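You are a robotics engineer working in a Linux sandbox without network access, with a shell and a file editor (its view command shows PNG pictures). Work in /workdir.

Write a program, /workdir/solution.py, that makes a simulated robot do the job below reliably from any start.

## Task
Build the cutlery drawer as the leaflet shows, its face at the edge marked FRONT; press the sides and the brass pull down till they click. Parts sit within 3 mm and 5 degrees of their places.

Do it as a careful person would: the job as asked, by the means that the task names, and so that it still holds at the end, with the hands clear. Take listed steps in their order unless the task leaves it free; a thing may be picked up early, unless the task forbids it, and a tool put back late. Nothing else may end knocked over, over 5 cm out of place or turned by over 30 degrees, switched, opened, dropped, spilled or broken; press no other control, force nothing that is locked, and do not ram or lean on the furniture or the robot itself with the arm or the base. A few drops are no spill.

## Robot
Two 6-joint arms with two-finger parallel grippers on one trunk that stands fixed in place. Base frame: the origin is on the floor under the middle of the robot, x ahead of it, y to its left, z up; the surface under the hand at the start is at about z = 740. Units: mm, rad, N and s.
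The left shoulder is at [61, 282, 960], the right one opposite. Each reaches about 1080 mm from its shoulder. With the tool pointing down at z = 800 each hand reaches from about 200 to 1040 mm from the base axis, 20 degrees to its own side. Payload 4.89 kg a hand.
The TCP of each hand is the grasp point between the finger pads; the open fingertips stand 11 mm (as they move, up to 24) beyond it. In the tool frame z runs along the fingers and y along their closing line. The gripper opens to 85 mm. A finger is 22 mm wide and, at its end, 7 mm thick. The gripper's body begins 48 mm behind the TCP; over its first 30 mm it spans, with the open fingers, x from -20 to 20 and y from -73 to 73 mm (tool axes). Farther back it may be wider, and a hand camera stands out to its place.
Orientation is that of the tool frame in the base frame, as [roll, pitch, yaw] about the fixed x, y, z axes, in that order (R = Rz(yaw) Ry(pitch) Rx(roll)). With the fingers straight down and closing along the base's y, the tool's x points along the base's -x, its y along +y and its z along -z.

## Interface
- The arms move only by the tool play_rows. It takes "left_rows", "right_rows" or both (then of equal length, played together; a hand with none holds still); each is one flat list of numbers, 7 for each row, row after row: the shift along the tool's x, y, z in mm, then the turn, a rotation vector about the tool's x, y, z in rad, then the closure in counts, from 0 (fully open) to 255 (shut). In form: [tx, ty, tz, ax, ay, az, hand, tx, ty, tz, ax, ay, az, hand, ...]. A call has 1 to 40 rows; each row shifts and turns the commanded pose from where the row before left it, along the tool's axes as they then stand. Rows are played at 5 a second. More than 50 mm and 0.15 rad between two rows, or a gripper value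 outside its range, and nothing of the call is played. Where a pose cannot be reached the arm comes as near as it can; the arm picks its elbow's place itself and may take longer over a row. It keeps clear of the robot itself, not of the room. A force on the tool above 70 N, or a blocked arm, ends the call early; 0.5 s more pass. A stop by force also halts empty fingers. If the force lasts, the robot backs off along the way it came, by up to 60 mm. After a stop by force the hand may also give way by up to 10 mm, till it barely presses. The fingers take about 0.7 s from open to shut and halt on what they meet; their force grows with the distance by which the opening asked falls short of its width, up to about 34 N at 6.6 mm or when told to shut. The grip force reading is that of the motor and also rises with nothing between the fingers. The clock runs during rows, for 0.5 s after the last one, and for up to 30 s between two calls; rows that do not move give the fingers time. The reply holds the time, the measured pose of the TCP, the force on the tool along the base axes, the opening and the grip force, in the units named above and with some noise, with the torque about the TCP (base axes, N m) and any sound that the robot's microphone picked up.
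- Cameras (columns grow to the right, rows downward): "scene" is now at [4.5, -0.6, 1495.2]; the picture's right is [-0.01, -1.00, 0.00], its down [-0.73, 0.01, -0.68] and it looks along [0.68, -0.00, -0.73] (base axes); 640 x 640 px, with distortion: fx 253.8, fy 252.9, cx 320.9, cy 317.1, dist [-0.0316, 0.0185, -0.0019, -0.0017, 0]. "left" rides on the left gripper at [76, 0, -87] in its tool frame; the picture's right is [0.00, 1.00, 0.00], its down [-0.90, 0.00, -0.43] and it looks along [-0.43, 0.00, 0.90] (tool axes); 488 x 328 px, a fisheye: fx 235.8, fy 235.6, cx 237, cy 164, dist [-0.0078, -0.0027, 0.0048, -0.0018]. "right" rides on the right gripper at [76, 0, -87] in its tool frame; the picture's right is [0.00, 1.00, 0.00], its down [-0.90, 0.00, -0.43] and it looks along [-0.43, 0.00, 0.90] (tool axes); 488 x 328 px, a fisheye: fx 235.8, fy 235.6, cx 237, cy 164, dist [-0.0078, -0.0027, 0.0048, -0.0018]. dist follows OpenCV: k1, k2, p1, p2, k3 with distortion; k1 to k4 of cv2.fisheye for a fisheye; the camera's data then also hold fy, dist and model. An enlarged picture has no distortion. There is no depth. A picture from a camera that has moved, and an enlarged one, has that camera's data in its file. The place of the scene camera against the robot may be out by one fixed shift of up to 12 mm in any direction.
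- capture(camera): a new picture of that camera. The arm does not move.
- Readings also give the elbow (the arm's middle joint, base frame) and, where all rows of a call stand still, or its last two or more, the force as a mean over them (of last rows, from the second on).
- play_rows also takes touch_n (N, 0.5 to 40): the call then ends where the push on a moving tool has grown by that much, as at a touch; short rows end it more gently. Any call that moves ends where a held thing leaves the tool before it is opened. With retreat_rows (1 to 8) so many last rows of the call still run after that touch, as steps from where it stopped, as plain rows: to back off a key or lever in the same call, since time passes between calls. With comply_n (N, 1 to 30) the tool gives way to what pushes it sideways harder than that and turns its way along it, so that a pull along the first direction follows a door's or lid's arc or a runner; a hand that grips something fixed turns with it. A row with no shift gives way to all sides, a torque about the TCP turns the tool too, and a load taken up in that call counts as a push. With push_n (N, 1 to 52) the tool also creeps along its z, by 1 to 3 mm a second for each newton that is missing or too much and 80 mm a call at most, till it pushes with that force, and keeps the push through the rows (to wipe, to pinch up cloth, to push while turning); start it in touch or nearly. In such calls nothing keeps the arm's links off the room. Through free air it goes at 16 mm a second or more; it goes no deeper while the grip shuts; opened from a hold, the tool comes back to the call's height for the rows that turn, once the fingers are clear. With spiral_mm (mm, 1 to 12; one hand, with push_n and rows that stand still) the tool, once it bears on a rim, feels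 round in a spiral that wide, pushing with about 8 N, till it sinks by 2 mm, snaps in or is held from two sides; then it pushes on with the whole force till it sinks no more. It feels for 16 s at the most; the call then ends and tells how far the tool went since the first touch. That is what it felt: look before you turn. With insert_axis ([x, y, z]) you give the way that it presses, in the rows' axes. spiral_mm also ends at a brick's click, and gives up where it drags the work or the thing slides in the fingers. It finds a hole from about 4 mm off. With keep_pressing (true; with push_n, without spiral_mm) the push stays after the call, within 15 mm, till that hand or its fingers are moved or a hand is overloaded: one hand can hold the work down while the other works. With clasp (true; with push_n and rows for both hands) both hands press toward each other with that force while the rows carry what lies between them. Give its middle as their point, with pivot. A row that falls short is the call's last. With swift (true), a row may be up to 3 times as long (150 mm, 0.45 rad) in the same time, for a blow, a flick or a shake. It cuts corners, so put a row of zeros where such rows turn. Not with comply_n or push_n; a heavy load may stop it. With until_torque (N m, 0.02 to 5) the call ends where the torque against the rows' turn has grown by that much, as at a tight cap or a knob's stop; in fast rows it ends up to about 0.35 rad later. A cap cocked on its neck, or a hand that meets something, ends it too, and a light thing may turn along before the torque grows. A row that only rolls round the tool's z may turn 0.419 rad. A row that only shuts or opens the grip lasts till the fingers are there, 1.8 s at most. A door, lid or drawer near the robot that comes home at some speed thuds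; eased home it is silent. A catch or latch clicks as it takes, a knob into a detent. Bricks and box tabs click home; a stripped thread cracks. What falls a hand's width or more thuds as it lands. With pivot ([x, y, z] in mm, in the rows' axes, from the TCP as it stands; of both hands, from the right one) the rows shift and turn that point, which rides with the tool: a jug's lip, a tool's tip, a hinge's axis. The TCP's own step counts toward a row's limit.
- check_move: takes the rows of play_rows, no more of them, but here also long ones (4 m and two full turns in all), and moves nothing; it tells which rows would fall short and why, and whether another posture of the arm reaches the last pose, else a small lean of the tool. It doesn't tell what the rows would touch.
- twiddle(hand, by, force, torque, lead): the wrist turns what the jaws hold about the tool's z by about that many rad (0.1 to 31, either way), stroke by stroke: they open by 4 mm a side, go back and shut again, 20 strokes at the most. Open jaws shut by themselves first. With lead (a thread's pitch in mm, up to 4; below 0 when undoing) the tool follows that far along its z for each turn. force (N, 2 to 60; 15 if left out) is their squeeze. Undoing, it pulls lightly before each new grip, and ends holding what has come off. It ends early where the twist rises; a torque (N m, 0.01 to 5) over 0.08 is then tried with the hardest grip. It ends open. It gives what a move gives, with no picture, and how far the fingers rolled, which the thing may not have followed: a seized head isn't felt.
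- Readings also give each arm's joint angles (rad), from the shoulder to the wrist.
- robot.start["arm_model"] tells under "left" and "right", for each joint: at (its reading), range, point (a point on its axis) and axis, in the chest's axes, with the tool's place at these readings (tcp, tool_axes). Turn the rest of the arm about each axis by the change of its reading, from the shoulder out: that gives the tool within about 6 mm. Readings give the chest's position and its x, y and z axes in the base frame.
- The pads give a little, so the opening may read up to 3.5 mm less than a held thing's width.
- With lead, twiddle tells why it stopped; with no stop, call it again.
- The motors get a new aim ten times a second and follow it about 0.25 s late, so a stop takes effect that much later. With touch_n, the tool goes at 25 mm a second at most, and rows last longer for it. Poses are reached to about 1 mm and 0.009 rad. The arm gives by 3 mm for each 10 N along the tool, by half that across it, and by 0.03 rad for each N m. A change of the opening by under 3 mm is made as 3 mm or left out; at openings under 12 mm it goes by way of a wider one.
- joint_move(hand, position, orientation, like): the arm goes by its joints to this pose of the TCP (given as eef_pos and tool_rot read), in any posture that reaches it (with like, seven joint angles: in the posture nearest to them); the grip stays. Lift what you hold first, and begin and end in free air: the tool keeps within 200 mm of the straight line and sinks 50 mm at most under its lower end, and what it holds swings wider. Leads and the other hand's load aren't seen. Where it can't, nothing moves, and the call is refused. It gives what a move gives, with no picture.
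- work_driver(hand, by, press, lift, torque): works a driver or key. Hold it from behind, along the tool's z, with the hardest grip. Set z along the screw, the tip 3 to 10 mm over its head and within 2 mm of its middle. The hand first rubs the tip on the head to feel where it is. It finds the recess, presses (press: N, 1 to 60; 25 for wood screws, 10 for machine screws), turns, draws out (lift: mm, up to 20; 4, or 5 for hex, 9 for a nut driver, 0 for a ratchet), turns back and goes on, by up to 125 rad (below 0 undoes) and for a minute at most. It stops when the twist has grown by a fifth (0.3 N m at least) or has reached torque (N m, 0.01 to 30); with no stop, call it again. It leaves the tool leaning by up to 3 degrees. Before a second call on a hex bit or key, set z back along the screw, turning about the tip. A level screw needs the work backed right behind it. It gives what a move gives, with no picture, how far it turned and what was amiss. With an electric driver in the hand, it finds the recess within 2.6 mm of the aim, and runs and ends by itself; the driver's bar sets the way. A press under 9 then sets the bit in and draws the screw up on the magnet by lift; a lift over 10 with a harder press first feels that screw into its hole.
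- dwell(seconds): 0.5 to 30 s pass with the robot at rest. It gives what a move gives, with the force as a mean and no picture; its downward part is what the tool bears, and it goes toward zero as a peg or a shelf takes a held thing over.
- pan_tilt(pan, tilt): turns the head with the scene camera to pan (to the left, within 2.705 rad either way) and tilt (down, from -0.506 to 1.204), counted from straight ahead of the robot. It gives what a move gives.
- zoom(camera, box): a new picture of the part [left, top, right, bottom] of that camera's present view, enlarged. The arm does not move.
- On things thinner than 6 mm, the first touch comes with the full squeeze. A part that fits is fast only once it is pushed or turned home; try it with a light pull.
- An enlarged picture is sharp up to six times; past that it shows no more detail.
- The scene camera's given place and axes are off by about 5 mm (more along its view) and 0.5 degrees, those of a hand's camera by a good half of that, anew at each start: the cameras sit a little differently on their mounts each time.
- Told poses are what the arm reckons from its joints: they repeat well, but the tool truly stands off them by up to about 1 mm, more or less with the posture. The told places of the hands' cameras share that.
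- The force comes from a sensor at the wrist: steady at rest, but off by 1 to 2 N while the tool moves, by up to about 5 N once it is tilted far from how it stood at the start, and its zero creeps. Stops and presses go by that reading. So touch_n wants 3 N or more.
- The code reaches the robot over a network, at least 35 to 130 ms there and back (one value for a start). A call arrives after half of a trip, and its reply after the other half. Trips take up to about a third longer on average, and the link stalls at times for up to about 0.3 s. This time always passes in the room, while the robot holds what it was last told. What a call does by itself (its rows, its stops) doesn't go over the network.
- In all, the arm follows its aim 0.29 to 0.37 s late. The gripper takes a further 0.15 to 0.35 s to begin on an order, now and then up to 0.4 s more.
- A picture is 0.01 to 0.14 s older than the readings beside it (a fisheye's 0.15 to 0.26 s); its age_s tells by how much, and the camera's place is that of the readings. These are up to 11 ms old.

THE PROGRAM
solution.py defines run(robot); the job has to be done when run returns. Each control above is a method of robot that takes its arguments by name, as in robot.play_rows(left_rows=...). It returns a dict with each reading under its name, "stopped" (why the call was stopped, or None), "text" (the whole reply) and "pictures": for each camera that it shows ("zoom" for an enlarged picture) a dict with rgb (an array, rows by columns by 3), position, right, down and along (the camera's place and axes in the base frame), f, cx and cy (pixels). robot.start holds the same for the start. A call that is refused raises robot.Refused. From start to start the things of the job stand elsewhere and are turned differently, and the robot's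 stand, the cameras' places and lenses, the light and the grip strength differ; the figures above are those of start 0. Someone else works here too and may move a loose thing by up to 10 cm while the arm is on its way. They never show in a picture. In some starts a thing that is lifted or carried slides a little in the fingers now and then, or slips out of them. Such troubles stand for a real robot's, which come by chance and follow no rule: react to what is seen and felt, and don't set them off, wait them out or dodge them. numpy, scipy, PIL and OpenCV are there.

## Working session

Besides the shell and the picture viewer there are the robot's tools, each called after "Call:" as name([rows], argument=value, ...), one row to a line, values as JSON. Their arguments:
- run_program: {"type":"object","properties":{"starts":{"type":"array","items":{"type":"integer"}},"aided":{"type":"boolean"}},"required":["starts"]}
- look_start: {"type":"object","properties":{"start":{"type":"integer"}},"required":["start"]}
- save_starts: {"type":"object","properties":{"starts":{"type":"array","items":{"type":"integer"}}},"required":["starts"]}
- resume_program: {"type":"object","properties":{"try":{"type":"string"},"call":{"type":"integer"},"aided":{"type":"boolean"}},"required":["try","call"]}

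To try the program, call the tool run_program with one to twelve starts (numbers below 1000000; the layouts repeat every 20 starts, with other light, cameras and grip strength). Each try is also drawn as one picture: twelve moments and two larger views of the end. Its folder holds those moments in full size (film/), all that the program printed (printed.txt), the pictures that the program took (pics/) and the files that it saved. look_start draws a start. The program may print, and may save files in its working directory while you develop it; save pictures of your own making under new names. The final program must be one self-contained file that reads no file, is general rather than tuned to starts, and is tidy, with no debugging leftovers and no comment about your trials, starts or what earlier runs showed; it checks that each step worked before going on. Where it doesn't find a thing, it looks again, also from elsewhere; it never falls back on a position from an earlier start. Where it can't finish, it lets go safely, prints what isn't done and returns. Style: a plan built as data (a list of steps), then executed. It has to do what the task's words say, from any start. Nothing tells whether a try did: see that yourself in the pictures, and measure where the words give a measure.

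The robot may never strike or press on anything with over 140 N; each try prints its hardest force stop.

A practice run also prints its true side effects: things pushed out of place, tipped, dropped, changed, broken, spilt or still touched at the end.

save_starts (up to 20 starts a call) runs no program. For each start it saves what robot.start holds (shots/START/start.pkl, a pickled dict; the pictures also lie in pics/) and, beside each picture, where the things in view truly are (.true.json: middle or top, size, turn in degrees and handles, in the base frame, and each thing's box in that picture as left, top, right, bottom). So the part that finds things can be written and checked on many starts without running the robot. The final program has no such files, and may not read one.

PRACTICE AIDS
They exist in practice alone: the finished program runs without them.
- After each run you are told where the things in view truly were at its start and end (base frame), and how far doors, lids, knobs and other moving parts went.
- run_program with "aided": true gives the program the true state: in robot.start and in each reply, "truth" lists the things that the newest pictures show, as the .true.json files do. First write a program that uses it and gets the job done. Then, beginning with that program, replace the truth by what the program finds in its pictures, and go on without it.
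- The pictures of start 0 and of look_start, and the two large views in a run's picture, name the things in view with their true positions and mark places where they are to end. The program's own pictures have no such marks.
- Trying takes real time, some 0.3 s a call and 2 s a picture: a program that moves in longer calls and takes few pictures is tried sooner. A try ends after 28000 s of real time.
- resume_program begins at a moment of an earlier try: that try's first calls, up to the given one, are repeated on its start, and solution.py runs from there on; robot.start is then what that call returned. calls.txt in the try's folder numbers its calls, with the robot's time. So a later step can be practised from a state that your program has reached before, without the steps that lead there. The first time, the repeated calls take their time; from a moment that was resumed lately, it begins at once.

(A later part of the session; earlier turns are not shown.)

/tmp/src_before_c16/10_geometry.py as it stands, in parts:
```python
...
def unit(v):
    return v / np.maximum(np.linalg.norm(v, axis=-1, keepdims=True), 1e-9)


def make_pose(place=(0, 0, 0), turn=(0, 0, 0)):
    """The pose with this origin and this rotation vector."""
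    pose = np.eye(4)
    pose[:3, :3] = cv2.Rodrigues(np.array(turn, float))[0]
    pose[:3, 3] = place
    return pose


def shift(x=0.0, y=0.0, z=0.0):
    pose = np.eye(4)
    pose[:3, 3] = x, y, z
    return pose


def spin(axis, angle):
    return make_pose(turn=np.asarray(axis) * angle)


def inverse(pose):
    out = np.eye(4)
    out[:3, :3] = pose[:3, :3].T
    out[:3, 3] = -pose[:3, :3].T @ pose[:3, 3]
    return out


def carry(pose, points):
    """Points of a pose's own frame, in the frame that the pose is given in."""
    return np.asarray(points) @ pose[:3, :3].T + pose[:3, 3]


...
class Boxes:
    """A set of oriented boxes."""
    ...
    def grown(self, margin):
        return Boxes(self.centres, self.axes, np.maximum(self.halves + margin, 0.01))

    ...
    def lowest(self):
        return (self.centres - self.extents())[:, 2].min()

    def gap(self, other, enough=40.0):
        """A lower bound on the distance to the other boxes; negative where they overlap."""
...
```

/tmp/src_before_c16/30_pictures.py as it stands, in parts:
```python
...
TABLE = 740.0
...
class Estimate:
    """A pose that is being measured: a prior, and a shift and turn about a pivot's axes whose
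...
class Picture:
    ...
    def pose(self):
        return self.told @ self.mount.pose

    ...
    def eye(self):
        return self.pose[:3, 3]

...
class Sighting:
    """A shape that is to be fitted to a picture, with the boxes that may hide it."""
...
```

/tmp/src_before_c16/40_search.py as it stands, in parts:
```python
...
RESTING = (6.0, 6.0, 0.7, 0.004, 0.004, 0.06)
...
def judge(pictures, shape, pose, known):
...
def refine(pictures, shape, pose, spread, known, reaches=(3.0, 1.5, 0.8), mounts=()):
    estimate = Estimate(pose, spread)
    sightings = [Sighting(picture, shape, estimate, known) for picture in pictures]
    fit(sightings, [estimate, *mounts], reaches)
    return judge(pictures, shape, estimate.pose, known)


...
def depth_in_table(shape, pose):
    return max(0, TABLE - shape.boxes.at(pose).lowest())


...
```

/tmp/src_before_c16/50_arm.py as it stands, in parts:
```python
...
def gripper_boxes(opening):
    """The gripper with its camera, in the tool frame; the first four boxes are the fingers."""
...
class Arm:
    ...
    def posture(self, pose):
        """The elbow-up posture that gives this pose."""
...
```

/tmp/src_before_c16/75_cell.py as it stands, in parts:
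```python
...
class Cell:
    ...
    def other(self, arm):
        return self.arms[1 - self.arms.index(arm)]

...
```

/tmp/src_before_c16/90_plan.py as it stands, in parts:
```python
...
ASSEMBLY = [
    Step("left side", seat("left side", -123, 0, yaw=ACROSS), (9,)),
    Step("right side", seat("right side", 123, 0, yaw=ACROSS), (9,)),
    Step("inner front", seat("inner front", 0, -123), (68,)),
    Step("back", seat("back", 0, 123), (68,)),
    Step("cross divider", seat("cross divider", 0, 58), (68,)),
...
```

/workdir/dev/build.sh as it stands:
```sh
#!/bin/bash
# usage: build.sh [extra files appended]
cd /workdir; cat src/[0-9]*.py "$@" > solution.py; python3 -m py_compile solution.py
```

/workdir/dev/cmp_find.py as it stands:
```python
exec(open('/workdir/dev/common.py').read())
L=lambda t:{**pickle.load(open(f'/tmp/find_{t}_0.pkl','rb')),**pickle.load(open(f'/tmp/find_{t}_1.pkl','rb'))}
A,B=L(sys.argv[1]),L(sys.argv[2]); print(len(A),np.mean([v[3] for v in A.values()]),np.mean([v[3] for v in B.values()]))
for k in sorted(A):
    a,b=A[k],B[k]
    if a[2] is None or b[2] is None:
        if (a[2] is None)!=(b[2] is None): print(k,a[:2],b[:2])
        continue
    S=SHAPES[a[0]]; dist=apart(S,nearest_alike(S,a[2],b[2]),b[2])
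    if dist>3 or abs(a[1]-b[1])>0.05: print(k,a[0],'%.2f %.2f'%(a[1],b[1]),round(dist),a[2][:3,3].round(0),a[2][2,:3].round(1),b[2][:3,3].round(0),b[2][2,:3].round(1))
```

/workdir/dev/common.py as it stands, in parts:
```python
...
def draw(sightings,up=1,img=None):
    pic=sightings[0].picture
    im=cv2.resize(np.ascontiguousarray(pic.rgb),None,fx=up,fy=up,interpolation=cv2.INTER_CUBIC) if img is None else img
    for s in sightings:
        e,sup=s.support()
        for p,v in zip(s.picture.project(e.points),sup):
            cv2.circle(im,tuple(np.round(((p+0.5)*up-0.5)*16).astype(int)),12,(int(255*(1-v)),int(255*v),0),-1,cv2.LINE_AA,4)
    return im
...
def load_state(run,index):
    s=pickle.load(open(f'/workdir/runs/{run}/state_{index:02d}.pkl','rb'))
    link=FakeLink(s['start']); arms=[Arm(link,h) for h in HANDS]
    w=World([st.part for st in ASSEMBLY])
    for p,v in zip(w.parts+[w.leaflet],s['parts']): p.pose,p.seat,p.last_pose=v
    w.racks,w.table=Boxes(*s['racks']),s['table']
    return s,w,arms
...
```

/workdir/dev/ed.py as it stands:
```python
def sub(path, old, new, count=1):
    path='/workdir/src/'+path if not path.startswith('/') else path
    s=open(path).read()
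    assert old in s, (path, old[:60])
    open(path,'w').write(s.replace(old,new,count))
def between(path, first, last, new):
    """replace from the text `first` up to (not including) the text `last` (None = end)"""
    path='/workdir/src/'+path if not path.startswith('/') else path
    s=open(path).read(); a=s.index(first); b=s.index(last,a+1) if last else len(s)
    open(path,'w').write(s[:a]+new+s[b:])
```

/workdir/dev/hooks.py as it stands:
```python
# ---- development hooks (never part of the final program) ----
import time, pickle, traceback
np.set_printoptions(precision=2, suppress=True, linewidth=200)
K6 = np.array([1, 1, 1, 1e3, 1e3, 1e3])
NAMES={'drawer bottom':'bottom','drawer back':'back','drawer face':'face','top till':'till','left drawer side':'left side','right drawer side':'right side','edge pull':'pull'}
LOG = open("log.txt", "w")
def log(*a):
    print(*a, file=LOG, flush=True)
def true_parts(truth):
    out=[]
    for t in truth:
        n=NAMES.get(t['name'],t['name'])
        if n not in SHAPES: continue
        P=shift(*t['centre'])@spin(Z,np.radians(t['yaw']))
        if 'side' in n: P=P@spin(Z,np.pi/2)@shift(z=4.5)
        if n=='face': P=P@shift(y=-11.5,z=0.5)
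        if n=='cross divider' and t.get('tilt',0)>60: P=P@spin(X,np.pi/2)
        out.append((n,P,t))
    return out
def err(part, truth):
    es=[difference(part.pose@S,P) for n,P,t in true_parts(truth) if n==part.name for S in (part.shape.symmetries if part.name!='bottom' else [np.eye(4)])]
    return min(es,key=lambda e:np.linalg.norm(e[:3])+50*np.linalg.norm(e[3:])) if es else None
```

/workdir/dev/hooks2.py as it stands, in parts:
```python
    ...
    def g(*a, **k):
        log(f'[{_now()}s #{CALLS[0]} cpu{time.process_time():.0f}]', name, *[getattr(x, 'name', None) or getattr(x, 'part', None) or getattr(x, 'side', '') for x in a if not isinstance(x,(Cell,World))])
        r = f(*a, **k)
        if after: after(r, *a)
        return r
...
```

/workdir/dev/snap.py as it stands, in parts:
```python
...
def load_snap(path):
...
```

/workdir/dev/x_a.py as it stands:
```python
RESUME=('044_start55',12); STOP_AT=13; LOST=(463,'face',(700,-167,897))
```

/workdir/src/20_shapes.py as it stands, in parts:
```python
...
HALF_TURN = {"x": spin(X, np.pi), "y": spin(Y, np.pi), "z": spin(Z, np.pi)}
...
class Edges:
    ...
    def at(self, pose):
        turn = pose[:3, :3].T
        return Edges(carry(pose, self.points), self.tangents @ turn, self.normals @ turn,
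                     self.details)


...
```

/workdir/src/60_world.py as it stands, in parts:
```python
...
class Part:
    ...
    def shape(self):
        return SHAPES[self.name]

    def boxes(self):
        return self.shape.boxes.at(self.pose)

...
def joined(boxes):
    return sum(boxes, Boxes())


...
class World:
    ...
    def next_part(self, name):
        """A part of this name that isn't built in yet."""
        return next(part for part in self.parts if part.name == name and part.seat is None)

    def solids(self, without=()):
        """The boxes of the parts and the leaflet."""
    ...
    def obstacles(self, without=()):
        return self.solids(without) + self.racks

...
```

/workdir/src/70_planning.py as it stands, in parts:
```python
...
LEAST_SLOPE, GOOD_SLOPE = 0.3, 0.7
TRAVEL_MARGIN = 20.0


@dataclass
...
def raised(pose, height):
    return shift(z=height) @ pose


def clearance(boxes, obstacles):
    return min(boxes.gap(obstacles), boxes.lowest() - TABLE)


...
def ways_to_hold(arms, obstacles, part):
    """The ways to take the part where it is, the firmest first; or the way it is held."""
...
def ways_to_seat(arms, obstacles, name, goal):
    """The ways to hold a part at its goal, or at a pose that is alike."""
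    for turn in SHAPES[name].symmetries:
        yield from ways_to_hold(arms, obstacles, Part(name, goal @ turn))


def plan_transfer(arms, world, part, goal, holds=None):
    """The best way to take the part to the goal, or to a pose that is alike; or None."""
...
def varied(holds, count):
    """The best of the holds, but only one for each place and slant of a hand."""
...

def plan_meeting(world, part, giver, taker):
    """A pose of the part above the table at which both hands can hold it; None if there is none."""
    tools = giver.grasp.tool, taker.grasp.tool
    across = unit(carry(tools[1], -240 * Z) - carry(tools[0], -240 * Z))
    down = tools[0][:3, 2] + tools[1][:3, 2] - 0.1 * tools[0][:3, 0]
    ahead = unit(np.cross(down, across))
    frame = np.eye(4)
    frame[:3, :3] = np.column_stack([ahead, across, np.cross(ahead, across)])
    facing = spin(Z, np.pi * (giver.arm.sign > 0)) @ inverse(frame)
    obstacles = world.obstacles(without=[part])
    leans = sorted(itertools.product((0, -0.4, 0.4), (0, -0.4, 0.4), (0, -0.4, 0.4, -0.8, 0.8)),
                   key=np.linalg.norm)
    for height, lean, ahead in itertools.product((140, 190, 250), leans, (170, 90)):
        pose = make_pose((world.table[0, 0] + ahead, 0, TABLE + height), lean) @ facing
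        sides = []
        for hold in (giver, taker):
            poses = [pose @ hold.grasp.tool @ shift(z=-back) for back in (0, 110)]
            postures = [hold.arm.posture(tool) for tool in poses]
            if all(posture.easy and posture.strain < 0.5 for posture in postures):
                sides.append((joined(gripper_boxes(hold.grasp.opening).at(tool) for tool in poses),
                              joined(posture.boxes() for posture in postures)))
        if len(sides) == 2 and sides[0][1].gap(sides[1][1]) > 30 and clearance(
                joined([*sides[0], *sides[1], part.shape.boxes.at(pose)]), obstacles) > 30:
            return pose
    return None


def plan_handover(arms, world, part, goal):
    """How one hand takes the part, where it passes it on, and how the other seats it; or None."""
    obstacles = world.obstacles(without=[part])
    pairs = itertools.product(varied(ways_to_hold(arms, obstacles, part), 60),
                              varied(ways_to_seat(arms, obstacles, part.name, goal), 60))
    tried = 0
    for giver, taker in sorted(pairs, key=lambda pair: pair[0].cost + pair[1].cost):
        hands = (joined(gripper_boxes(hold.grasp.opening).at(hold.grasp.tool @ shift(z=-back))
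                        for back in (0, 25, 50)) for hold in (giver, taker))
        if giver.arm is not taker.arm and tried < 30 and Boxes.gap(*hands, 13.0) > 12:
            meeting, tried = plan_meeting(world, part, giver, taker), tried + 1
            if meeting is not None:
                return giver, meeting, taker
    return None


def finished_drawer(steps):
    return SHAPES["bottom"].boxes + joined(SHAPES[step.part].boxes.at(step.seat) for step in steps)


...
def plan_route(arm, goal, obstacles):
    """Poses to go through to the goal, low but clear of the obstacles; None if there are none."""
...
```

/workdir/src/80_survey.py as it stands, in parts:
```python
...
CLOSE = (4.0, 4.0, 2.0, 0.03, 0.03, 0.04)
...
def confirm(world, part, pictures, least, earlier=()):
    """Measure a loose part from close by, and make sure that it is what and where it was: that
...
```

```bash
cd /workdir && export OMP_NUM_THREADS=1 OPENBLAS_NUM_THREADS=1 && cat > /tmp/t5.py <<'EOF'
exec(open('/workdir/dev/snap.py').read())
s,w0,arms=load_state('044_start55',12)
import collections
for snap in (485,501):
    f=[x for x in sorted(glob.glob('/workdir/runs/045_start55/snap_*confirm.pkl')) if int(x.split('_')[-2])>=snap-2][0]
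    d,w,part,pics=load_snap(f); print(f,part.pose[:3,3],part.pose[2,:3])
    goal=w.bottom.pose@ASSEMBLY[10].seat
    ob=w.obstacles(without=[part])
    t=time.time(); G=varied(ways_to_hold(arms,ob,part),60); T=varied(ways_to_seat(arms,ob,part.name,goal),60); print(time.time()-t,collections.Counter(h.arm.side for h in G),collections.Counter(h.arm.side for h in T))
    tried=0
    for giver,taker in sorted(itertools.product(G,T),key=lambda p:p[0].cost+p[1].cost):
        hands = (joined(gripper_boxes(hold.grasp.opening).at(hold.grasp.tool @ shift(z=-back)) for back in (0, 25, 50)) for hold in (giver, taker))
        if giver.arm is not taker.arm and Boxes.gap(*hands, 13.0) > 12:
            tried+=1
            m=plan_meeting(w,part,giver,taker)
            if tried<6 or m is not None: print(tried,giver.arm.side,giver.grasp.tool[:3,3],giver.grasp.tool[:3,2],giver.grasp.tool[:3,0],'|',taker.grasp.tool[:3,3],taker.grasp.tool[:3,2],taker.grasp.tool[:3,0],None if m is None else m[:3,3])
            if m is not None or tried>150: break
    print(tried,time.time()-t)
EOF
timeout 500 python3 /tmp/t5.py
```

```text
/workdir/runs/045_start55/snap_1004_confirm.pkl [ 790.  -595.   787.5] [ 0.  0. -1.]
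2.720470666885376 Counter({'right': 58}) Counter({'left': 30, 'right': 30})
1 right [  0.     0.   -39.42] [0. 0. 1.] [1. 0. 0.] | [ 0.    0.   57.92] [ 0.  0. -1.] [-1.  0.  0.] None
2 right [  0.     0.   -39.42] [0. 0. 1.] [1. 0. 0.] | [ 0.    0.   57.92] [ 0.  0. -1.] [1. 0. 0.] None
3 right [  0.     0.   -39.42] [0. 0. 1.] [-1.  0.  0.] | [ 0.    0.   57.92] [ 0.  0. -1.] [-1.  0.  0.] None
4 right [  0.     0.   -39.42] [0. 0. 1.] [-1.  0.  0.] | [ 0.    0.   57.92] [ 0.  0. -1.] [1. 0. 0.] None
5 right [  0.     0.   -39.42] [0. 0. 1.] [1. 0. 0.] | [20.    0.   57.92] [ 0.  0. -1.] [-1.  0.  0.] None
139 right [-18.7    0.   -40.94] [-0.17  0.    0.99] [0.99 0.   0.17] | [20.    0.   57.92] [ 0.  0. -1.] [-1.  0.  0.] [642.   0. 990.]
139 13.820921421051025
/workdir/runs/045_start55/snap_1004_confirm.pkl [ 790.  -595.   787.5] [ 0.  0. -1.]
2.6312007904052734 Counter({'right': 58}) Counter({'left': 30, 'right': 30})
1 right [  0.     0.   -39.42] [0. 0. 1.] [1. 0. 0.] | [ 0.    0.   57.92] [ 0.  0. -1.] [-1.  0.  0.] None
2 right [  0.     0.   -39.42] [0. 0. 1.] [1. 0. 0.] | [ 0.    0.   57.92] [ 0.  0. -1.] [1. 0. 0.] None
3 right [  0.     0.   -39.42] [0. 0. 1.] [-1.  0.  0.] | [ 0.    0.   57.92] [ 0.  0. -1.] [-1.  0.  0.] None
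4 right [  0.     0.   -39.42] [0. 0. 1.] [-1.  0.  0.] | [ 0.    0.   57.92] [ 0.  0. -1.] [1. 0. 0.] None
5 right [  0.     0.   -39.42] [0. 0. 1.] [1. 0. 0.] | [20.    0.   57.92] [ 0.  0. -1.] [-1.  0.  0.] None
139 right [-18.7    0.   -40.94] [-0.17  0.    0.99] [0.99 0.   0.17] | [20.    0.   57.92] [ 0.  0. -1.] [-1.  0.  0.] [642.   0. 990.]
139 13.050922393798828
```

```bash
cd /workdir && export OMP_NUM_THREADS=1 OPENBLAS_NUM_THREADS=1 && python3 - <<'EOF'
exec(open('dev/ed.py').read())
sub('70_planning.py','''    leans = sorted(itertools.product((0, -0.4, 0.4), (0, -0.4, 0.4), (0, -0.4, 0.4, -0.8, 0.8)),
                   key=np.linalg.norm)
''','''    slight = (0, -0.4, 0.4)
    leans = sorted(itertools.product(slight, (*slight, -1.5, 1.5), (*slight, -0.8, 0.8)),
                   key=np.linalg.norm)
''')
EOF
sed -i 's/sorted(glob.glob(\(.*\))) if int/sorted(glob.glob(\1),key=lambda x:int(x.split("_")[-2])) if int/' /tmp/t5.py; timeout 500 python3 /tmp/t5.py; cat dev/t_fallen.py
```

```text
/workdir/runs/045_start55/snap_484_confirm.pkl [ 871.69 -244.85  785.33] [-0.   -0.54 -0.84]
2.8569259643554688 Counter({'right': 42, 'left': 18}) Counter({'left': 30, 'right': 30})
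1 right [  0.     0.   -39.42] [0. 0. 1.] [1. 0. 0.] | [ 0.    0.   57.92] [ 0.  0. -1.] [-1.  0.  0.] None
2 right [  0.     0.   -39.42] [0. 0. 1.] [1. 0. 0.] | [ 0.    0.   57.92] [ 0.  0. -1.] [1. 0. 0.] None
3 right [  0.     0.   -39.42] [0. 0. 1.] [-1.  0.  0.] | [ 0.    0.   57.92] [ 0.  0. -1.] [-1.  0.  0.] None
4 right [  0.     0.   -39.42] [0. 0. 1.] [-1.  0.  0.] | [ 0.    0.   57.92] [ 0.  0. -1.] [1. 0. 0.] None
5 right [  0.     0.   -39.42] [0. 0. 1.] [1. 0. 0.] | [20.    0.   57.92] [ 0.  0. -1.] [-1.  0.  0.] None
151 20.114731073379517
/workdir/runs/045_start55/snap_500_confirm.pkl [ 790.  -595.   787.5] [-0.  0. -1.]
2.3096063137054443 Counter({'right': 58}) Counter({'left': 30, 'right': 30})
1 right [  0.     0.   -39.42] [0. 0. 1.] [1. 0. 0.] | [ 0.    0.   57.92] [ 0.  0. -1.] [-1.  0.  0.] None
2 right [  0.     0.   -39.42] [0. 0. 1.] [1. 0. 0.] | [ 0.    0.   57.92] [ 0.  0. -1.] [1. 0. 0.] None
3 right [  0.     0.   -39.42] [0. 0. 1.] [-1.  0.  0.] | [ 0.    0.   57.92] [ 0.  0. -1.] [-1.  0.  0.] None
4 right [  0.     0.   -39.42] [0. 0. 1.] [-1.  0.  0.] | [ 0.    0.   57.92] [ 0.  0. -1.] [1. 0. 0.] None
5 right [  0.     0.   -39.42] [0. 0. 1.] [1. 0. 0.] | [20.    0.   57.92] [ 0.  0. -1.] [-1.  0.  0.] None
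139 right [-18.7    0.   -40.94] [-0.17  0.    0.99] [0.99 0.   0.17] | [20.    0.   57.92] [ 0.  0. -1.] [-1.  0.  0.] [642.   0. 990.]
139 18.443325996398926
exec(open('/workdir/dev/t_site.py').read().split("if __name__")[0])
F=pickle.load(open('/workdir/data/fallen.pkl','rb')); ims=[]
for a in (sys.argv[1:] or F):
    d,w,part,pics=load_snap(a); part.pose=F[a]; _,_,arms=load_state(a.split(':')[0],1)
    step=next(s for s in ASSEMBLY if s.part==part.name); goal=w.bottom.pose@step.seat; t=time.time()
    holds=list(ways_to_hold(arms,w.obstacles(without=[part]),part))
    tr=plan_transfer(arms,w,part,goal); ho=plan_handover(arms,w,part,goal); way=plan_drag(arms,w,part)
    print(a,part.name,'holds',len(holds),'transfer',tr and tr.cost,'handover',ho is not None,'drag',way,round(time.time()-t,1))
    ex=[(part.boxes(),(0,0,255))]
    if way is not None:
        ex.append((part.shape.boxes.at(shift(*way)@part.pose),(0,160,0)))
        arm,pose=plan_fingertip(arms,[top_of(part),top_of(part)+way],w.obstacles(without=[part])); ex.append((gripper_boxes(0).at(pose)[:4],(200,0,200)))
    im=topview(w,ex,write=False); y,x=int(1200-part.pose[0,3]),int(700-part.pose[1,3]); im=np.pad(im,((300,300),(300,300),(0,0)),constant_values=255)[y+50:y+550,x+50:x+550].copy()
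    cv2.putText(im,a,(4,16),0,0.55,(0,0,0),1); ims.append(im)
while len(ims)%3: ims.append(np.zeros((500,500,3),np.uint8))
cv2.imwrite('/workdir/pics/v.png',np.vstack([np.hstack(ims[i:i+3]) for i in range(0,len(ims),3)]))
```

```bash
cd /workdir && export OMP_NUM_THREADS=1 OPENBLAS_NUM_THREADS=1 && cat > /tmp/t6.py <<'EOF'
exec(open('/workdir/dev/snap.py').read())
s,w0,arms=load_state('044_start55',12)
import collections
d,w,part,pics=load_snap('045_start55:500')
goal=w.bottom.pose@ASSEMBLY[10].seat
ob=w.obstacles(without=[part])
G=varied(ways_to_hold(arms,ob,part),60); T=[t for t in varied(ways_to_seat(arms,ob,part.name,goal),60) if t.arm.side=='left']
for giver,taker in itertools.product(G[:2],T[:2]):
    tools = giver.grasp.tool, taker.grasp.tool
    across = unit(carry(tools[1], -240 * Z) - carry(tools[0], -240 * Z))
    down = tools[0][:3, 2] + tools[1][:3, 2] - 0.1 * tools[0][:3, 0]
    ahead = unit(np.cross(down, across)); frame = np.eye(4)
    frame[:3, :3] = np.column_stack([ahead, across, np.cross(ahead, across)])
    facing = spin(Z, np.pi * (giver.arm.sign > 0)) @ inverse(frame)
    C=collections.Counter(); good=[]
    for height,ah,roll,lx,lz in itertools.product((140,190,250,320),(170,90,250),np.arange(-3,5)*np.pi/4,(0,-.4,.4,-.7,.7),(0,-.4,.4,-.8,.8)):
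        pose = make_pose((w.table[0, 0] + ah, 0, TABLE + height), (lx,0,lz)) @spin(Y,roll)@ facing
        sides=[]
        for hold in (giver, taker):
            poses = [pose @ hold.grasp.tool @ shift(z=-back) for back in (0, 110)]
            postures = [hold.arm.posture(tool) for tool in poses]
            if all(posture.easy and posture.strain < 0.5 for posture in postures):
                sides.append((joined(gripper_boxes(hold.grasp.opening).at(tool) for tool in poses), joined(posture.boxes() for posture in postures)))
        if len(sides)<2: C['posture']+=1
        elif sides[0][1].gap(sides[1][1]) <= 30: C['links']+=1
        elif clearance(joined([*sides[0], *sides[1], part.shape.boxes.at(pose)]), ob) <= 30: C['clear']+=1
        else: good.append((height,ah,round(roll,1),lx,lz))
    print(C,len(good),collections.Counter(g[0] for g in good),collections.Counter(g[1] for g in good),collections.Counter(g[2] for g in good),collections.Counter(g[3:] for g in good),sep='\n  ')
EOF
timeout 500 python3 /tmp/t6.py
```

```text
Counter({'posture': 2400})
  0
  Counter()
  Counter()
  Counter()
  Counter()
Counter({'posture': 2400})
  0
  Counter()
  Counter()
  Counter()
  Counter()
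Counter({'posture': 2400})
  0
  Counter()
  Counter()
  Counter()
  Counter()
Counter({'posture': 2400})
  0
  Counter()
  Counter()
  Counter()
  Counter()
```

```bash
cd /workdir && export OMP_NUM_THREADS=1 OPENBLAS_NUM_THREADS=1 && python3 - <<'EOF'
s=open('/tmp/t6.py').read()
s=s.replace("for height,ah,roll,lx,lz in itertools.product((140,190,250,320),(170,90,250),np.arange(-3,5)*np.pi/4,(0,-.4,.4,-.7,.7),(0,-.4,.4,-.8,.8)):","for height,ah,roll,lx,lz in itertools.product((140,190,250),itertools.product((170,90),(-260,-150,150,260)),np.arange(-1,3)*np.pi/2,(0,-.4,.4),(0,-.4,.4,-.8,.8)):")
s=s.replace("w.table[0, 0] + ah, 0,","w.table[0, 0] + ah[0], ah[1],")
open('/tmp/t6.py','w').write(s)
EOF
timeout 500 python3 /tmp/t6.py; cat /tmp/f0.txt /tmp/f1.txt; ls -la /tmp/find_new7*
```

```text
Counter({'posture': 1372, 'clear': 58})
  10
  Counter({250: 10})
  Counter({(90, -260): 4, (90, -150): 4, (90, 150): 2})
  Counter({np.float64(-1.6): 4, np.float64(1.6): 4, np.float64(0.0): 1, np.float64(3.1): 1})
  Counter({(0.4, 0.4): 6, (0, 0.4): 2, (-0.4, -0.4): 2})
Counter({'posture': 1384, 'clear': 46})
  10
  Counter({250: 10})
  Counter({(90, -260): 4, (90, -150): 4, (90, 150): 2})
  Counter({np.float64(-1.6): 4, np.float64(1.6): 4, np.float64(0.0): 1, np.float64(3.1): 1})
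  Counter({(0.4, 0.4): 6, (0, 0.4): 2, (-0.4, -0.4): 2})
Counter({'posture': 1384, 'clear': 46})
  10
  Counter({250: 10})
  Counter({(90, -260): 4, (90, -150): 4, (90, 150): 2})
  Counter({np.float64(-1.6): 4, np.float64(1.6): 4, np.float64(0.0): 1, np.float64(3.1): 1})
  Counter({(0.4, 0.4): 6, (0, 0.4): 2, (-0.4, -0.4): 2})
Counter({'posture': 1372, 'clear': 58})
  10
  Counter({250: 10})
  Counter({(90, -260): 4, (90, -150): 4, (90, 150): 2})
  Counter({np.float64(-1.6): 4, np.float64(1.6): 4, np.float64(0.0): 1, np.float64(3.1): 1})
  Counter({(0.4, 0.4): 6, (0, 0.4): 2, (-0.4, -0.4): 2})
-rw-r--r-- 1 agent agent 13632 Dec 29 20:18 /tmp/find_new7_0.pkl
```

```bash
cd /workdir && export OMP_NUM_THREADS=1 OPENBLAS_NUM_THREADS=1 && python3 - <<'EOF'
exec(open('dev/ed.py').read())
sub('70_planning.py','''    slight = (0, -0.4, 0.4)
    leans = sorted(itertools.product(slight, (*slight, -1.5, 1.5), (*slight, -0.8, 0.8)),
                   key=np.linalg.norm)
''','''    leans = sorted(itertools.product((0, -0.4, 0.4), (0, -0.4, 0.4), (0, -0.4, 0.4, -0.8, 0.8)),
                   key=np.linalg.norm)
''')
sub('70_planning.py','''def plan_meeting(world, part, giver, taker):
    """A pose of the part above the table at which both hands can hold it; None if there is none."""''','''def plan_meeting(world, part, giver, taker, aside, roll):
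    """A pose of the part above the table at which both hands can hold it, so far aside and rolled
    about the line between the wrists; None if there is none."""''')
sub('70_planning.py','facing = spin(Z, np.pi * (giver.arm.sign > 0)) @ inverse(frame)','facing = spin(Y, roll) @ spin(Z, np.pi * (giver.arm.sign > 0)) @ inverse(frame)')
sub('70_planning.py','world.table[0, 0] + ahead, 0, TABLE + height','world.table[0, 0] + ahead, aside, TABLE + height')
between('70_planning.py','def plan_handover(','def finished_drawer(','''def keep_apart(holds):
    """Whether these are holds of two hands that come at a part without meeting each other."""
    hands = (joined(gripper_boxes(hold.grasp.opening).at(hold.grasp.tool @ shift(z=-back))
                    for back in (0, 25, 50)) for hold in holds)
    return holds[0].arm is not holds[1].arm and Boxes.gap(*hands, 13.0) > 12


def plan_handover(arms, world, part, goal):
    """How one hand takes the part, where it passes it on, and how the other seats it; or None."""
    obstacles = world.obstacles(without=[part])
    pairs = itertools.product(varied(ways_to_hold(arms, obstacles, part), 60),
                              varied(ways_to_seat(arms, obstacles, part.name, goal), 60))
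    pairs = filter(keep_apart, sorted(pairs, key=lambda pair: pair[0].cost + pair[1].cost))
    for place, (giver, taker) in itertools.product(MEETING_PLACES, itertools.islice(pairs, 30)):
        meeting = plan_meeting(world, part, giver, taker, *place)
        if meeting is not None:
            return giver, meeting, taker
    return None


''')
sub('70_planning.py','TRAVEL_MARGIN = 20.0\n','TRAVEL_MARGIN = 20.0\nMEETING_PLACES = ((0.0, 0.0), (-150.0, 1.5), (150.0, 1.5))\n')
EOF
cat > /tmp/t7.py <<'EOF'
exec(open('/workdir/dev/snap.py').read())
s,w0,arms=load_state('044_start55',12)
for n in (484,500):
    d,w,part,pics=load_snap(f'045_start55:{n}'); t=time.time()
    h=plan_handover(arms,w,part,w.bottom.pose@ASSEMBLY[10].seat); print(time.time()-t, h and (h[0].arm.side,h[1]))
    g,m,tk=h; arm=g.arm; arm.load,arm.grasp,arm.hold=part,g.grasp,inverse(g.grasp.tool)
    arm.link.readings[arm.side+'_gripper_width']=19; arm.aim=raised(part.pose@g.grasp.tool,40)
    r=plan_route(arm,m@g.grasp.tool,w.obstacles(without=[part])); print(r and len(r)); arm.load=None
# every part, in every way of lying flat or standing, at a free spot
d,w,part,pics=load_snap('045_start55:500')
for run,idx in (('044_start55',2),('044_start55',5),('044_start55',6),('044_start55',12),('044_start55',13),('044_start55',14)):
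    s,w,arms=load_state(run,idx); step=ASSEMBLY[idx-2]; part=w.next_part(step.part); res=[]
    for roll in range(4):
        R=spin(Z,0.4)@spin(X,roll*np.pi/2); part.pose=shift(600,-480,TABLE-part.shape.boxes.at(R).lowest())@R; t=time.time()
        goal=w.bottom.pose@step.seat
        res.append(('T' if plan_transfer(arms,w,part,goal) else 'H' if plan_handover(arms,w,part,goal) else '-',round(time.time()-t)))
    print(step.part,res)
EOF
timeout 570 python3 /tmp/t7.py
```

```text
5.549892425537109 ('right', array([[   0.87,   -0.32,   -0.38,  642.  ],
       [   0.38,   -0.05,    0.92, -150.  ],
       [  -0.31,   -0.95,    0.08,  930.  ],
       [   0.  ,    0.  ,    0.  ,    1.  ]]))
3
4.969373464584351 ('right', array([[   0.87,   -0.32,   -0.38,  642.  ],
       [   0.38,   -0.05,    0.92, -150.  ],
       [  -0.31,   -0.95,    0.08,  930.  ],
       [   0.  ,    0.  ,    0.  ,    1.  ]]))
4
left side [('T', 0), ('H', 1), ('H', 5), ('H', 1)]
back [('T', 0), ('H', 2), ('T', 0), ('H', 2)]
cross divider [('T', 0), ('H', 3), ('T', 0), ('H', 3)]
face [('T', 0), ('H', 3), ('H', 6), ('-', 2)]Traceback (most recent call last):
  File "/tmp/t7.py", line 12, in <module>
    s,w,arms=load_state(run,idx); step=ASSEMBLY[idx-2]; part=w.next_part(step.part); res=[]
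             ~~~~~~~~~~^^^^^^^^^
  File "<string>", line 70, in load_state
FileNotFoundError: [Errno 2] No such file or directory: '/workdir/runs/044_start55/state_13.pkl'
```

```bash
cd /workdir && echo "RESUME=('044_start55',12); STOP_AT=13; LOST=(476,'face',(900,-235,800),1); ATTEMPTS=3" > dev/x_a.py; bash dev/build.sh dev/hooks.py dev/hooks2.py dev/x_a.py; sed -n 474,478p runs/045_start55/calls.txt
```

```text
474 916.8 s play_rows
475 918.9 s play_rows
476 920.1 s play_rows
477 922.1 s play_rows
478 924.2 s play_rows
```

Call:
resume_program(try="045_start55", call=476)

```text
start 55: the program ran to its end; ended at 1389 s after 247 calls; force stops 0; side effects: dr face is still touched; picture: runs/046_start55/film.png
truly, at the start (base frame, mm): drawer bottom middle [783.0, -29.0, 746.0], turned -100.0 degrees; inner front middle [725.0, -345.0, 784.0], turned -90.0 degrees; drawer back middle [770.0, -345.0, 784.0], turned -90.0 degrees; cross divider middle [617.0, -324.0, 762.0], turned -93.0 degrees; long divider middle [815.0, 260.0, 772.0], turned 0.0 degrees; long divider middle [815.0, 298.0, 772.0], turned 0.0 degrees; long divider middle [815.0, 336.0, 772.0], turned 0.0 degrees; short divider middle [769.0, 374.0, 772.0], turned 0.0 degrees; short divider middle [861.0, 374.0, 772.0], turned 0.0 degrees; drawer face middle [832.0, -345.0, 797.0], turned -90.0 degrees; top till middle [986.0, -425.0, 751.0], turned 53.0 degrees; left drawer side middle [815.0, 219.0, 779.0], turned -90.0 degrees; right drawer side middle [815.0, 175.0, 779.0], turned -90.0 degrees; edge pull middle [635.0, 302.0, 748.0], turned -104.0 degrees
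truly, at the end (base frame, mm): drawer bottom middle [729.0, -7.0, 746.0], turned -97.0 degrees; inner front middle [607.0, 7.0, 786.0], turned -97.0 degrees; drawer back middle [852.0, -21.0, 786.0], turned -97.0 degrees; cross divider middle [787.0, -13.0, 774.0], turned -97.0 degrees; long divider middle [704.0, 54.0, 774.0], turned -7.0 degrees; long divider middle [697.0, -3.0, 774.0], turned -7.0 degrees; long divider middle [690.0, -61.0, 774.0], turned -7.0 degrees; short divider middle [824.0, 21.0, 774.0], turned -7.0 degrees; short divider middle [815.0, -56.0, 774.0], turned -7.0 degrees; drawer face middle [597.0, 7.0, 887.0], turned 83.0 degrees; top till middle [986.0, -425.0, 751.0], turned 53.0 degrees; left drawer side middle [743.0, 115.0, 782.0], turned -97.0 degrees; right drawer side middle [715.0, -129.0, 782.0], turned -97.0 degrees; edge pull middle [635.0, 302.0, 748.0], turned -104.0 degrees
```

```bash
cd /workdir; cut -c1-170 runs/046_start55/log.txt | head -75; python3 dev/cmp_find.py new6 new7
```

```text
[920s #476 cpu1] get_clear
STEP 12 #476 face
[920s #476 cpu1] build_in face
   drawer 0.67
[926s #480 cpu1] find face
[926s #480 cpu1] look_for face 
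   found [(np.float64(0.02), -256), (np.float64(0.39), 44), (np.float64(0.79), 415)]
   at [ 871.66 -244.78  785.33] up [-0.   -0.54 -0.84] err None
[929s #484 cpu27] park face
[929s #484 cpu144] hand_over face   
[929s #484 cpu144] pick  face
   scores (np.float64(0.76), np.float64(0.76))
SETBACK the face stands otherwise than it seemed
[965s #487 cpu144] get_clear
[965s #487 cpu144] build_in face
[965s #487 cpu144] pick  face
   scores (np.float64(0.78), np.float64(0.78))
   confirm [10.7  0.6  1.3  3.1 -8.5  0.2] err None
   scores (np.float64(0.78), np.float64(0.74))
   confirm [-0.8 -0.  -1.6 -1.2  4.6  0.3] err None
transfer right 3.198989369586563
[982s #495 cpu145] insert right face 
   drawer 0.66
   part 0.52 [-4.4  0.1 -4.5 -0.1 -1.2 -0. ] err None drawer [0.1 1.2 0.8] err None
   drawer 0.68
   part 0.56 [-0.8 -0.  -0.3 -0.1 -0.3  0.1] err None drawer [-0.8 -0.3  0.1] err None
   rim 72.5 force [-0.1 -0.6  0.2] [0.08, -0.22, 0.0]
   rim 67 force [ 0.5 -0.7 -0.2] [0.11, -0.13, 0.0]
   short 62.3 (0, 0)
   drawer 0.69
   part 0.60 [ 0.5 -0.1  0.3 -0.2 -0.4  0.2] err None drawer [ 0.5  0.2 -0.3] err None
   drawer 0.67
   part 0.59 [ 0.1  0.1 -0.6 -0.2 -1.7  0.2] err None drawer [-0.1 -0.1 -0.2] err None
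   rim 72.5 force [-0.3 -0.3 -0.4] [0.07, -0.22, 0.0]
   rim 67 force [ 0.1 -0.3  0. ] [0.07, -0.17, 0.01]
   short 61.9 (0, 0)
   drawer 0.69
   part 0.63 [ 0.1  0.   0.4 -0.3  2.   0.2] err None drawer [0.4 0.  0.1] err None
   drawer 0.67
   part 0.60 [-0.7 -0.3 -0.3 -0.3 -0.3  0.1] err None drawer [-0.9 -0.2  0.4] err None
   rim 72.5 force [0. 0. 0.] [0.09, -0.21, -0.01]
   rim 67 force [0.1 0.2 0.6] [0.04, -0.2, 0.0]
   short 62.0 (0, -1.5)
   drawer 0.68
   part 0.63 [ 0.8  0.3  0.2 -0.4 -1.8  0.2] err None drawer [ 0.8  0.5 -0.1] err None
   drawer 0.66
   part 0.61 [-1.1 -0.1 -0.1 -0.5 -0.1  0.1] err None drawer [-0.9 -0.2  0.2] err None
   rim 72.5 force [-0.3 -0.1 -0.2] [0.1, -0.18, -0.01]
   rim 67 force [-0.8  0.3 -0.2] [0.05, -0.24, 0.01]
   short 62.0 (0, 1.5)
   drawer 0.68
   part 0.63 [ 0.9 -0.2  0.3 -0.4 -1.6  0.2] err None drawer [ 0.5  0.1 -0.2] err None
   drawer 0.68
   part 0.62 [-0.4  0.2 -0.4 -0.3  0.   0.1] err None drawer [-0.4 -0.2 -0.1] err None
   rim 72.5 force [ 0.2 -0.3  0.3] [0.05, -0.19, -0.02]
   rim 67 force [-0.1 -0.4  0.1] [0.07, -0.24, 0.01]
   short 61.9 (2, 0)
   drawer 0.69
   part 0.63 [ 0.4 -0.2  0.1 -0.1  0.2  0.1] err None drawer [ 0.5 -0.2  0.1] err None
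   drawer 0.67
   part 0.61 [-0.2  0.2 -0.1 -0.  -0.3  0.1] err None drawer [-0.2 -0.1  0.3] err None
   rim 72.5 force [-0.2  0.1 -0.2] [0.05, -0.24, 0.01]
   rim 67 force [0.3 0.  0.4] [0.07, -0.17, 0.0]
   short 61.9 (-2, 0)
   drawer 0.68
   part 0.59 [ 0.4 -0.   0.2 -0.   0.7  0.2] err None drawer [ 0.3  0.1 -0.6] err None
   drawer 0.68
   part 0.55 [-0.3 -0.1 -0.2 -0.   0.1  0.2] err None drawer [-0.2 -0.1  0.3] err None
   rim 72.5 force [ 0.5 -0.4 -0.1] [0.08, -0.15, -0.01]
   rim 67 force [ 0.  -0.4  0.3] [0.07, -0.22, 0.01]
   short 61.7 (0, -2.8)
   drawer 0.69
   part 0.59 [0.1 0.1 0.6 0.1 2.2 0.2] err None drawer [ 0.1  0.3 -0.2] err None
   drawer 0.67
   part 0.56 [ 0.1 -0.2 -0.3  0.1 -2.3  0.1] err None drawer [ 0.2 -0.3  0.6] err None
113 19.712690519716812 20.97817925166371
028_start28:64 pull 0.56 0.69 1 [835.   3. 756.] [-0.1  0.3 -1. ] [834.   3. 757.] [-0.1  0.3 -0.9]
028_start28:69 pull 0.56 0.70 1 [834.   3. 757.] [-0.1  0.3 -1. ] [835.   3. 756.] [-0.1  0.3 -0.9]
028_start28:76 pull 0.56 0.69 0 [834.   3. 757.] [-0.1  0.3 -1. ] [834.   3. 757.] [-0.1  0.3 -0.9]
```

```bash
cd /workdir && export OMP_NUM_THREADS=1 OPENBLAS_NUM_THREADS=1 && ls runs/046_start55/snap_* | head -8; cat > /tmp/t.py <<'EOF'
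exec(open('/workdir/dev/snap.py').read())
ims=[]
for n in sys.argv[1:]:
    d,w,part,pics=load_snap(f'046_start55:{n}')
    known=w.solids(without=[part]).grown(1.5)
    f=refine(pics,part.shape,part.pose,CLOSE,known); print(n,'%.2f %.0f %.0f'%(f.score,f.merit,f.evidence),f.pose[2,:3],depth_in_table(part.shape,f.pose))
    for a in 'xyz':
        g=judge(pics,part.shape,f.pose@HALF_TURN[a],known); h=refine(pics,part.shape,g.pose,CLOSE,known); print('   ',a,'%.2f %.0f %.0f | %.2f %.0f %.0f'%(g.score,g.merit,g.evidence,h.score,h.merit,h.evidence),depth_in_table(part.shape,g.pose))
    for p in pics[-2:] if len(pics)>1 else pics:
        im=draw([Sighting(p,part.shape,Estimate(f.pose,RESTING),known)],2); o=np.zeros((976,976,3),np.uint8); im=cv2.resize(im,None,fx=976/im.shape[1],fy=976/im.shape[1]); o[:im.shape[0]]=im[:976]; ims.append(cv2.resize(o,(800,800))[:660])
while len(ims)%2: ims.append(0*ims[0])
cv2.imwrite('/workdir/pics/v.png',np.vstack([np.hstack(ims[i:i+2]) for i in range(0,len(ims),2)])[...,::-1])
EOF
python3 /tmp/t.py 487 $(ls runs/046_start55/snap_*measure.pkl | head -1 | cut -d_ -f3)
```

```text
runs/046_start55/snap_484_find.pkl
runs/046_start55/snap_487_confirm.pkl
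runs/046_start55/snap_489_confirm.pkl
runs/046_start55/snap_491_confirm.pkl
runs/046_start55/snap_498_measure.pkl
runs/046_start55/snap_501_measure.pkl
runs/046_start55/snap_512_measure.pkl
runs/046_start55/snap_515_measure.pkl
487 0.80 99 7 [ 0.02 -0.53 -0.85] 2.0793390304921786
    x 0.67 76 -0 | 0.69 83 1 2.0793390304921786
    y 0.72 83 9 | 0.74 89 9 2.0793390304921786
    z 0.73 83 -12 | 0.74 88 -13 2.0793390304921786
498 0.34 5 -8 [-0.02 -0.01  1.  ] 0
    x 0.30 -13 -37 | 0.52 91 -32 0
    y 0.35 7 -11 | 0.60 114 -5 0
    z 0.33 -1 -17 | 0.33 0 -16 0
```

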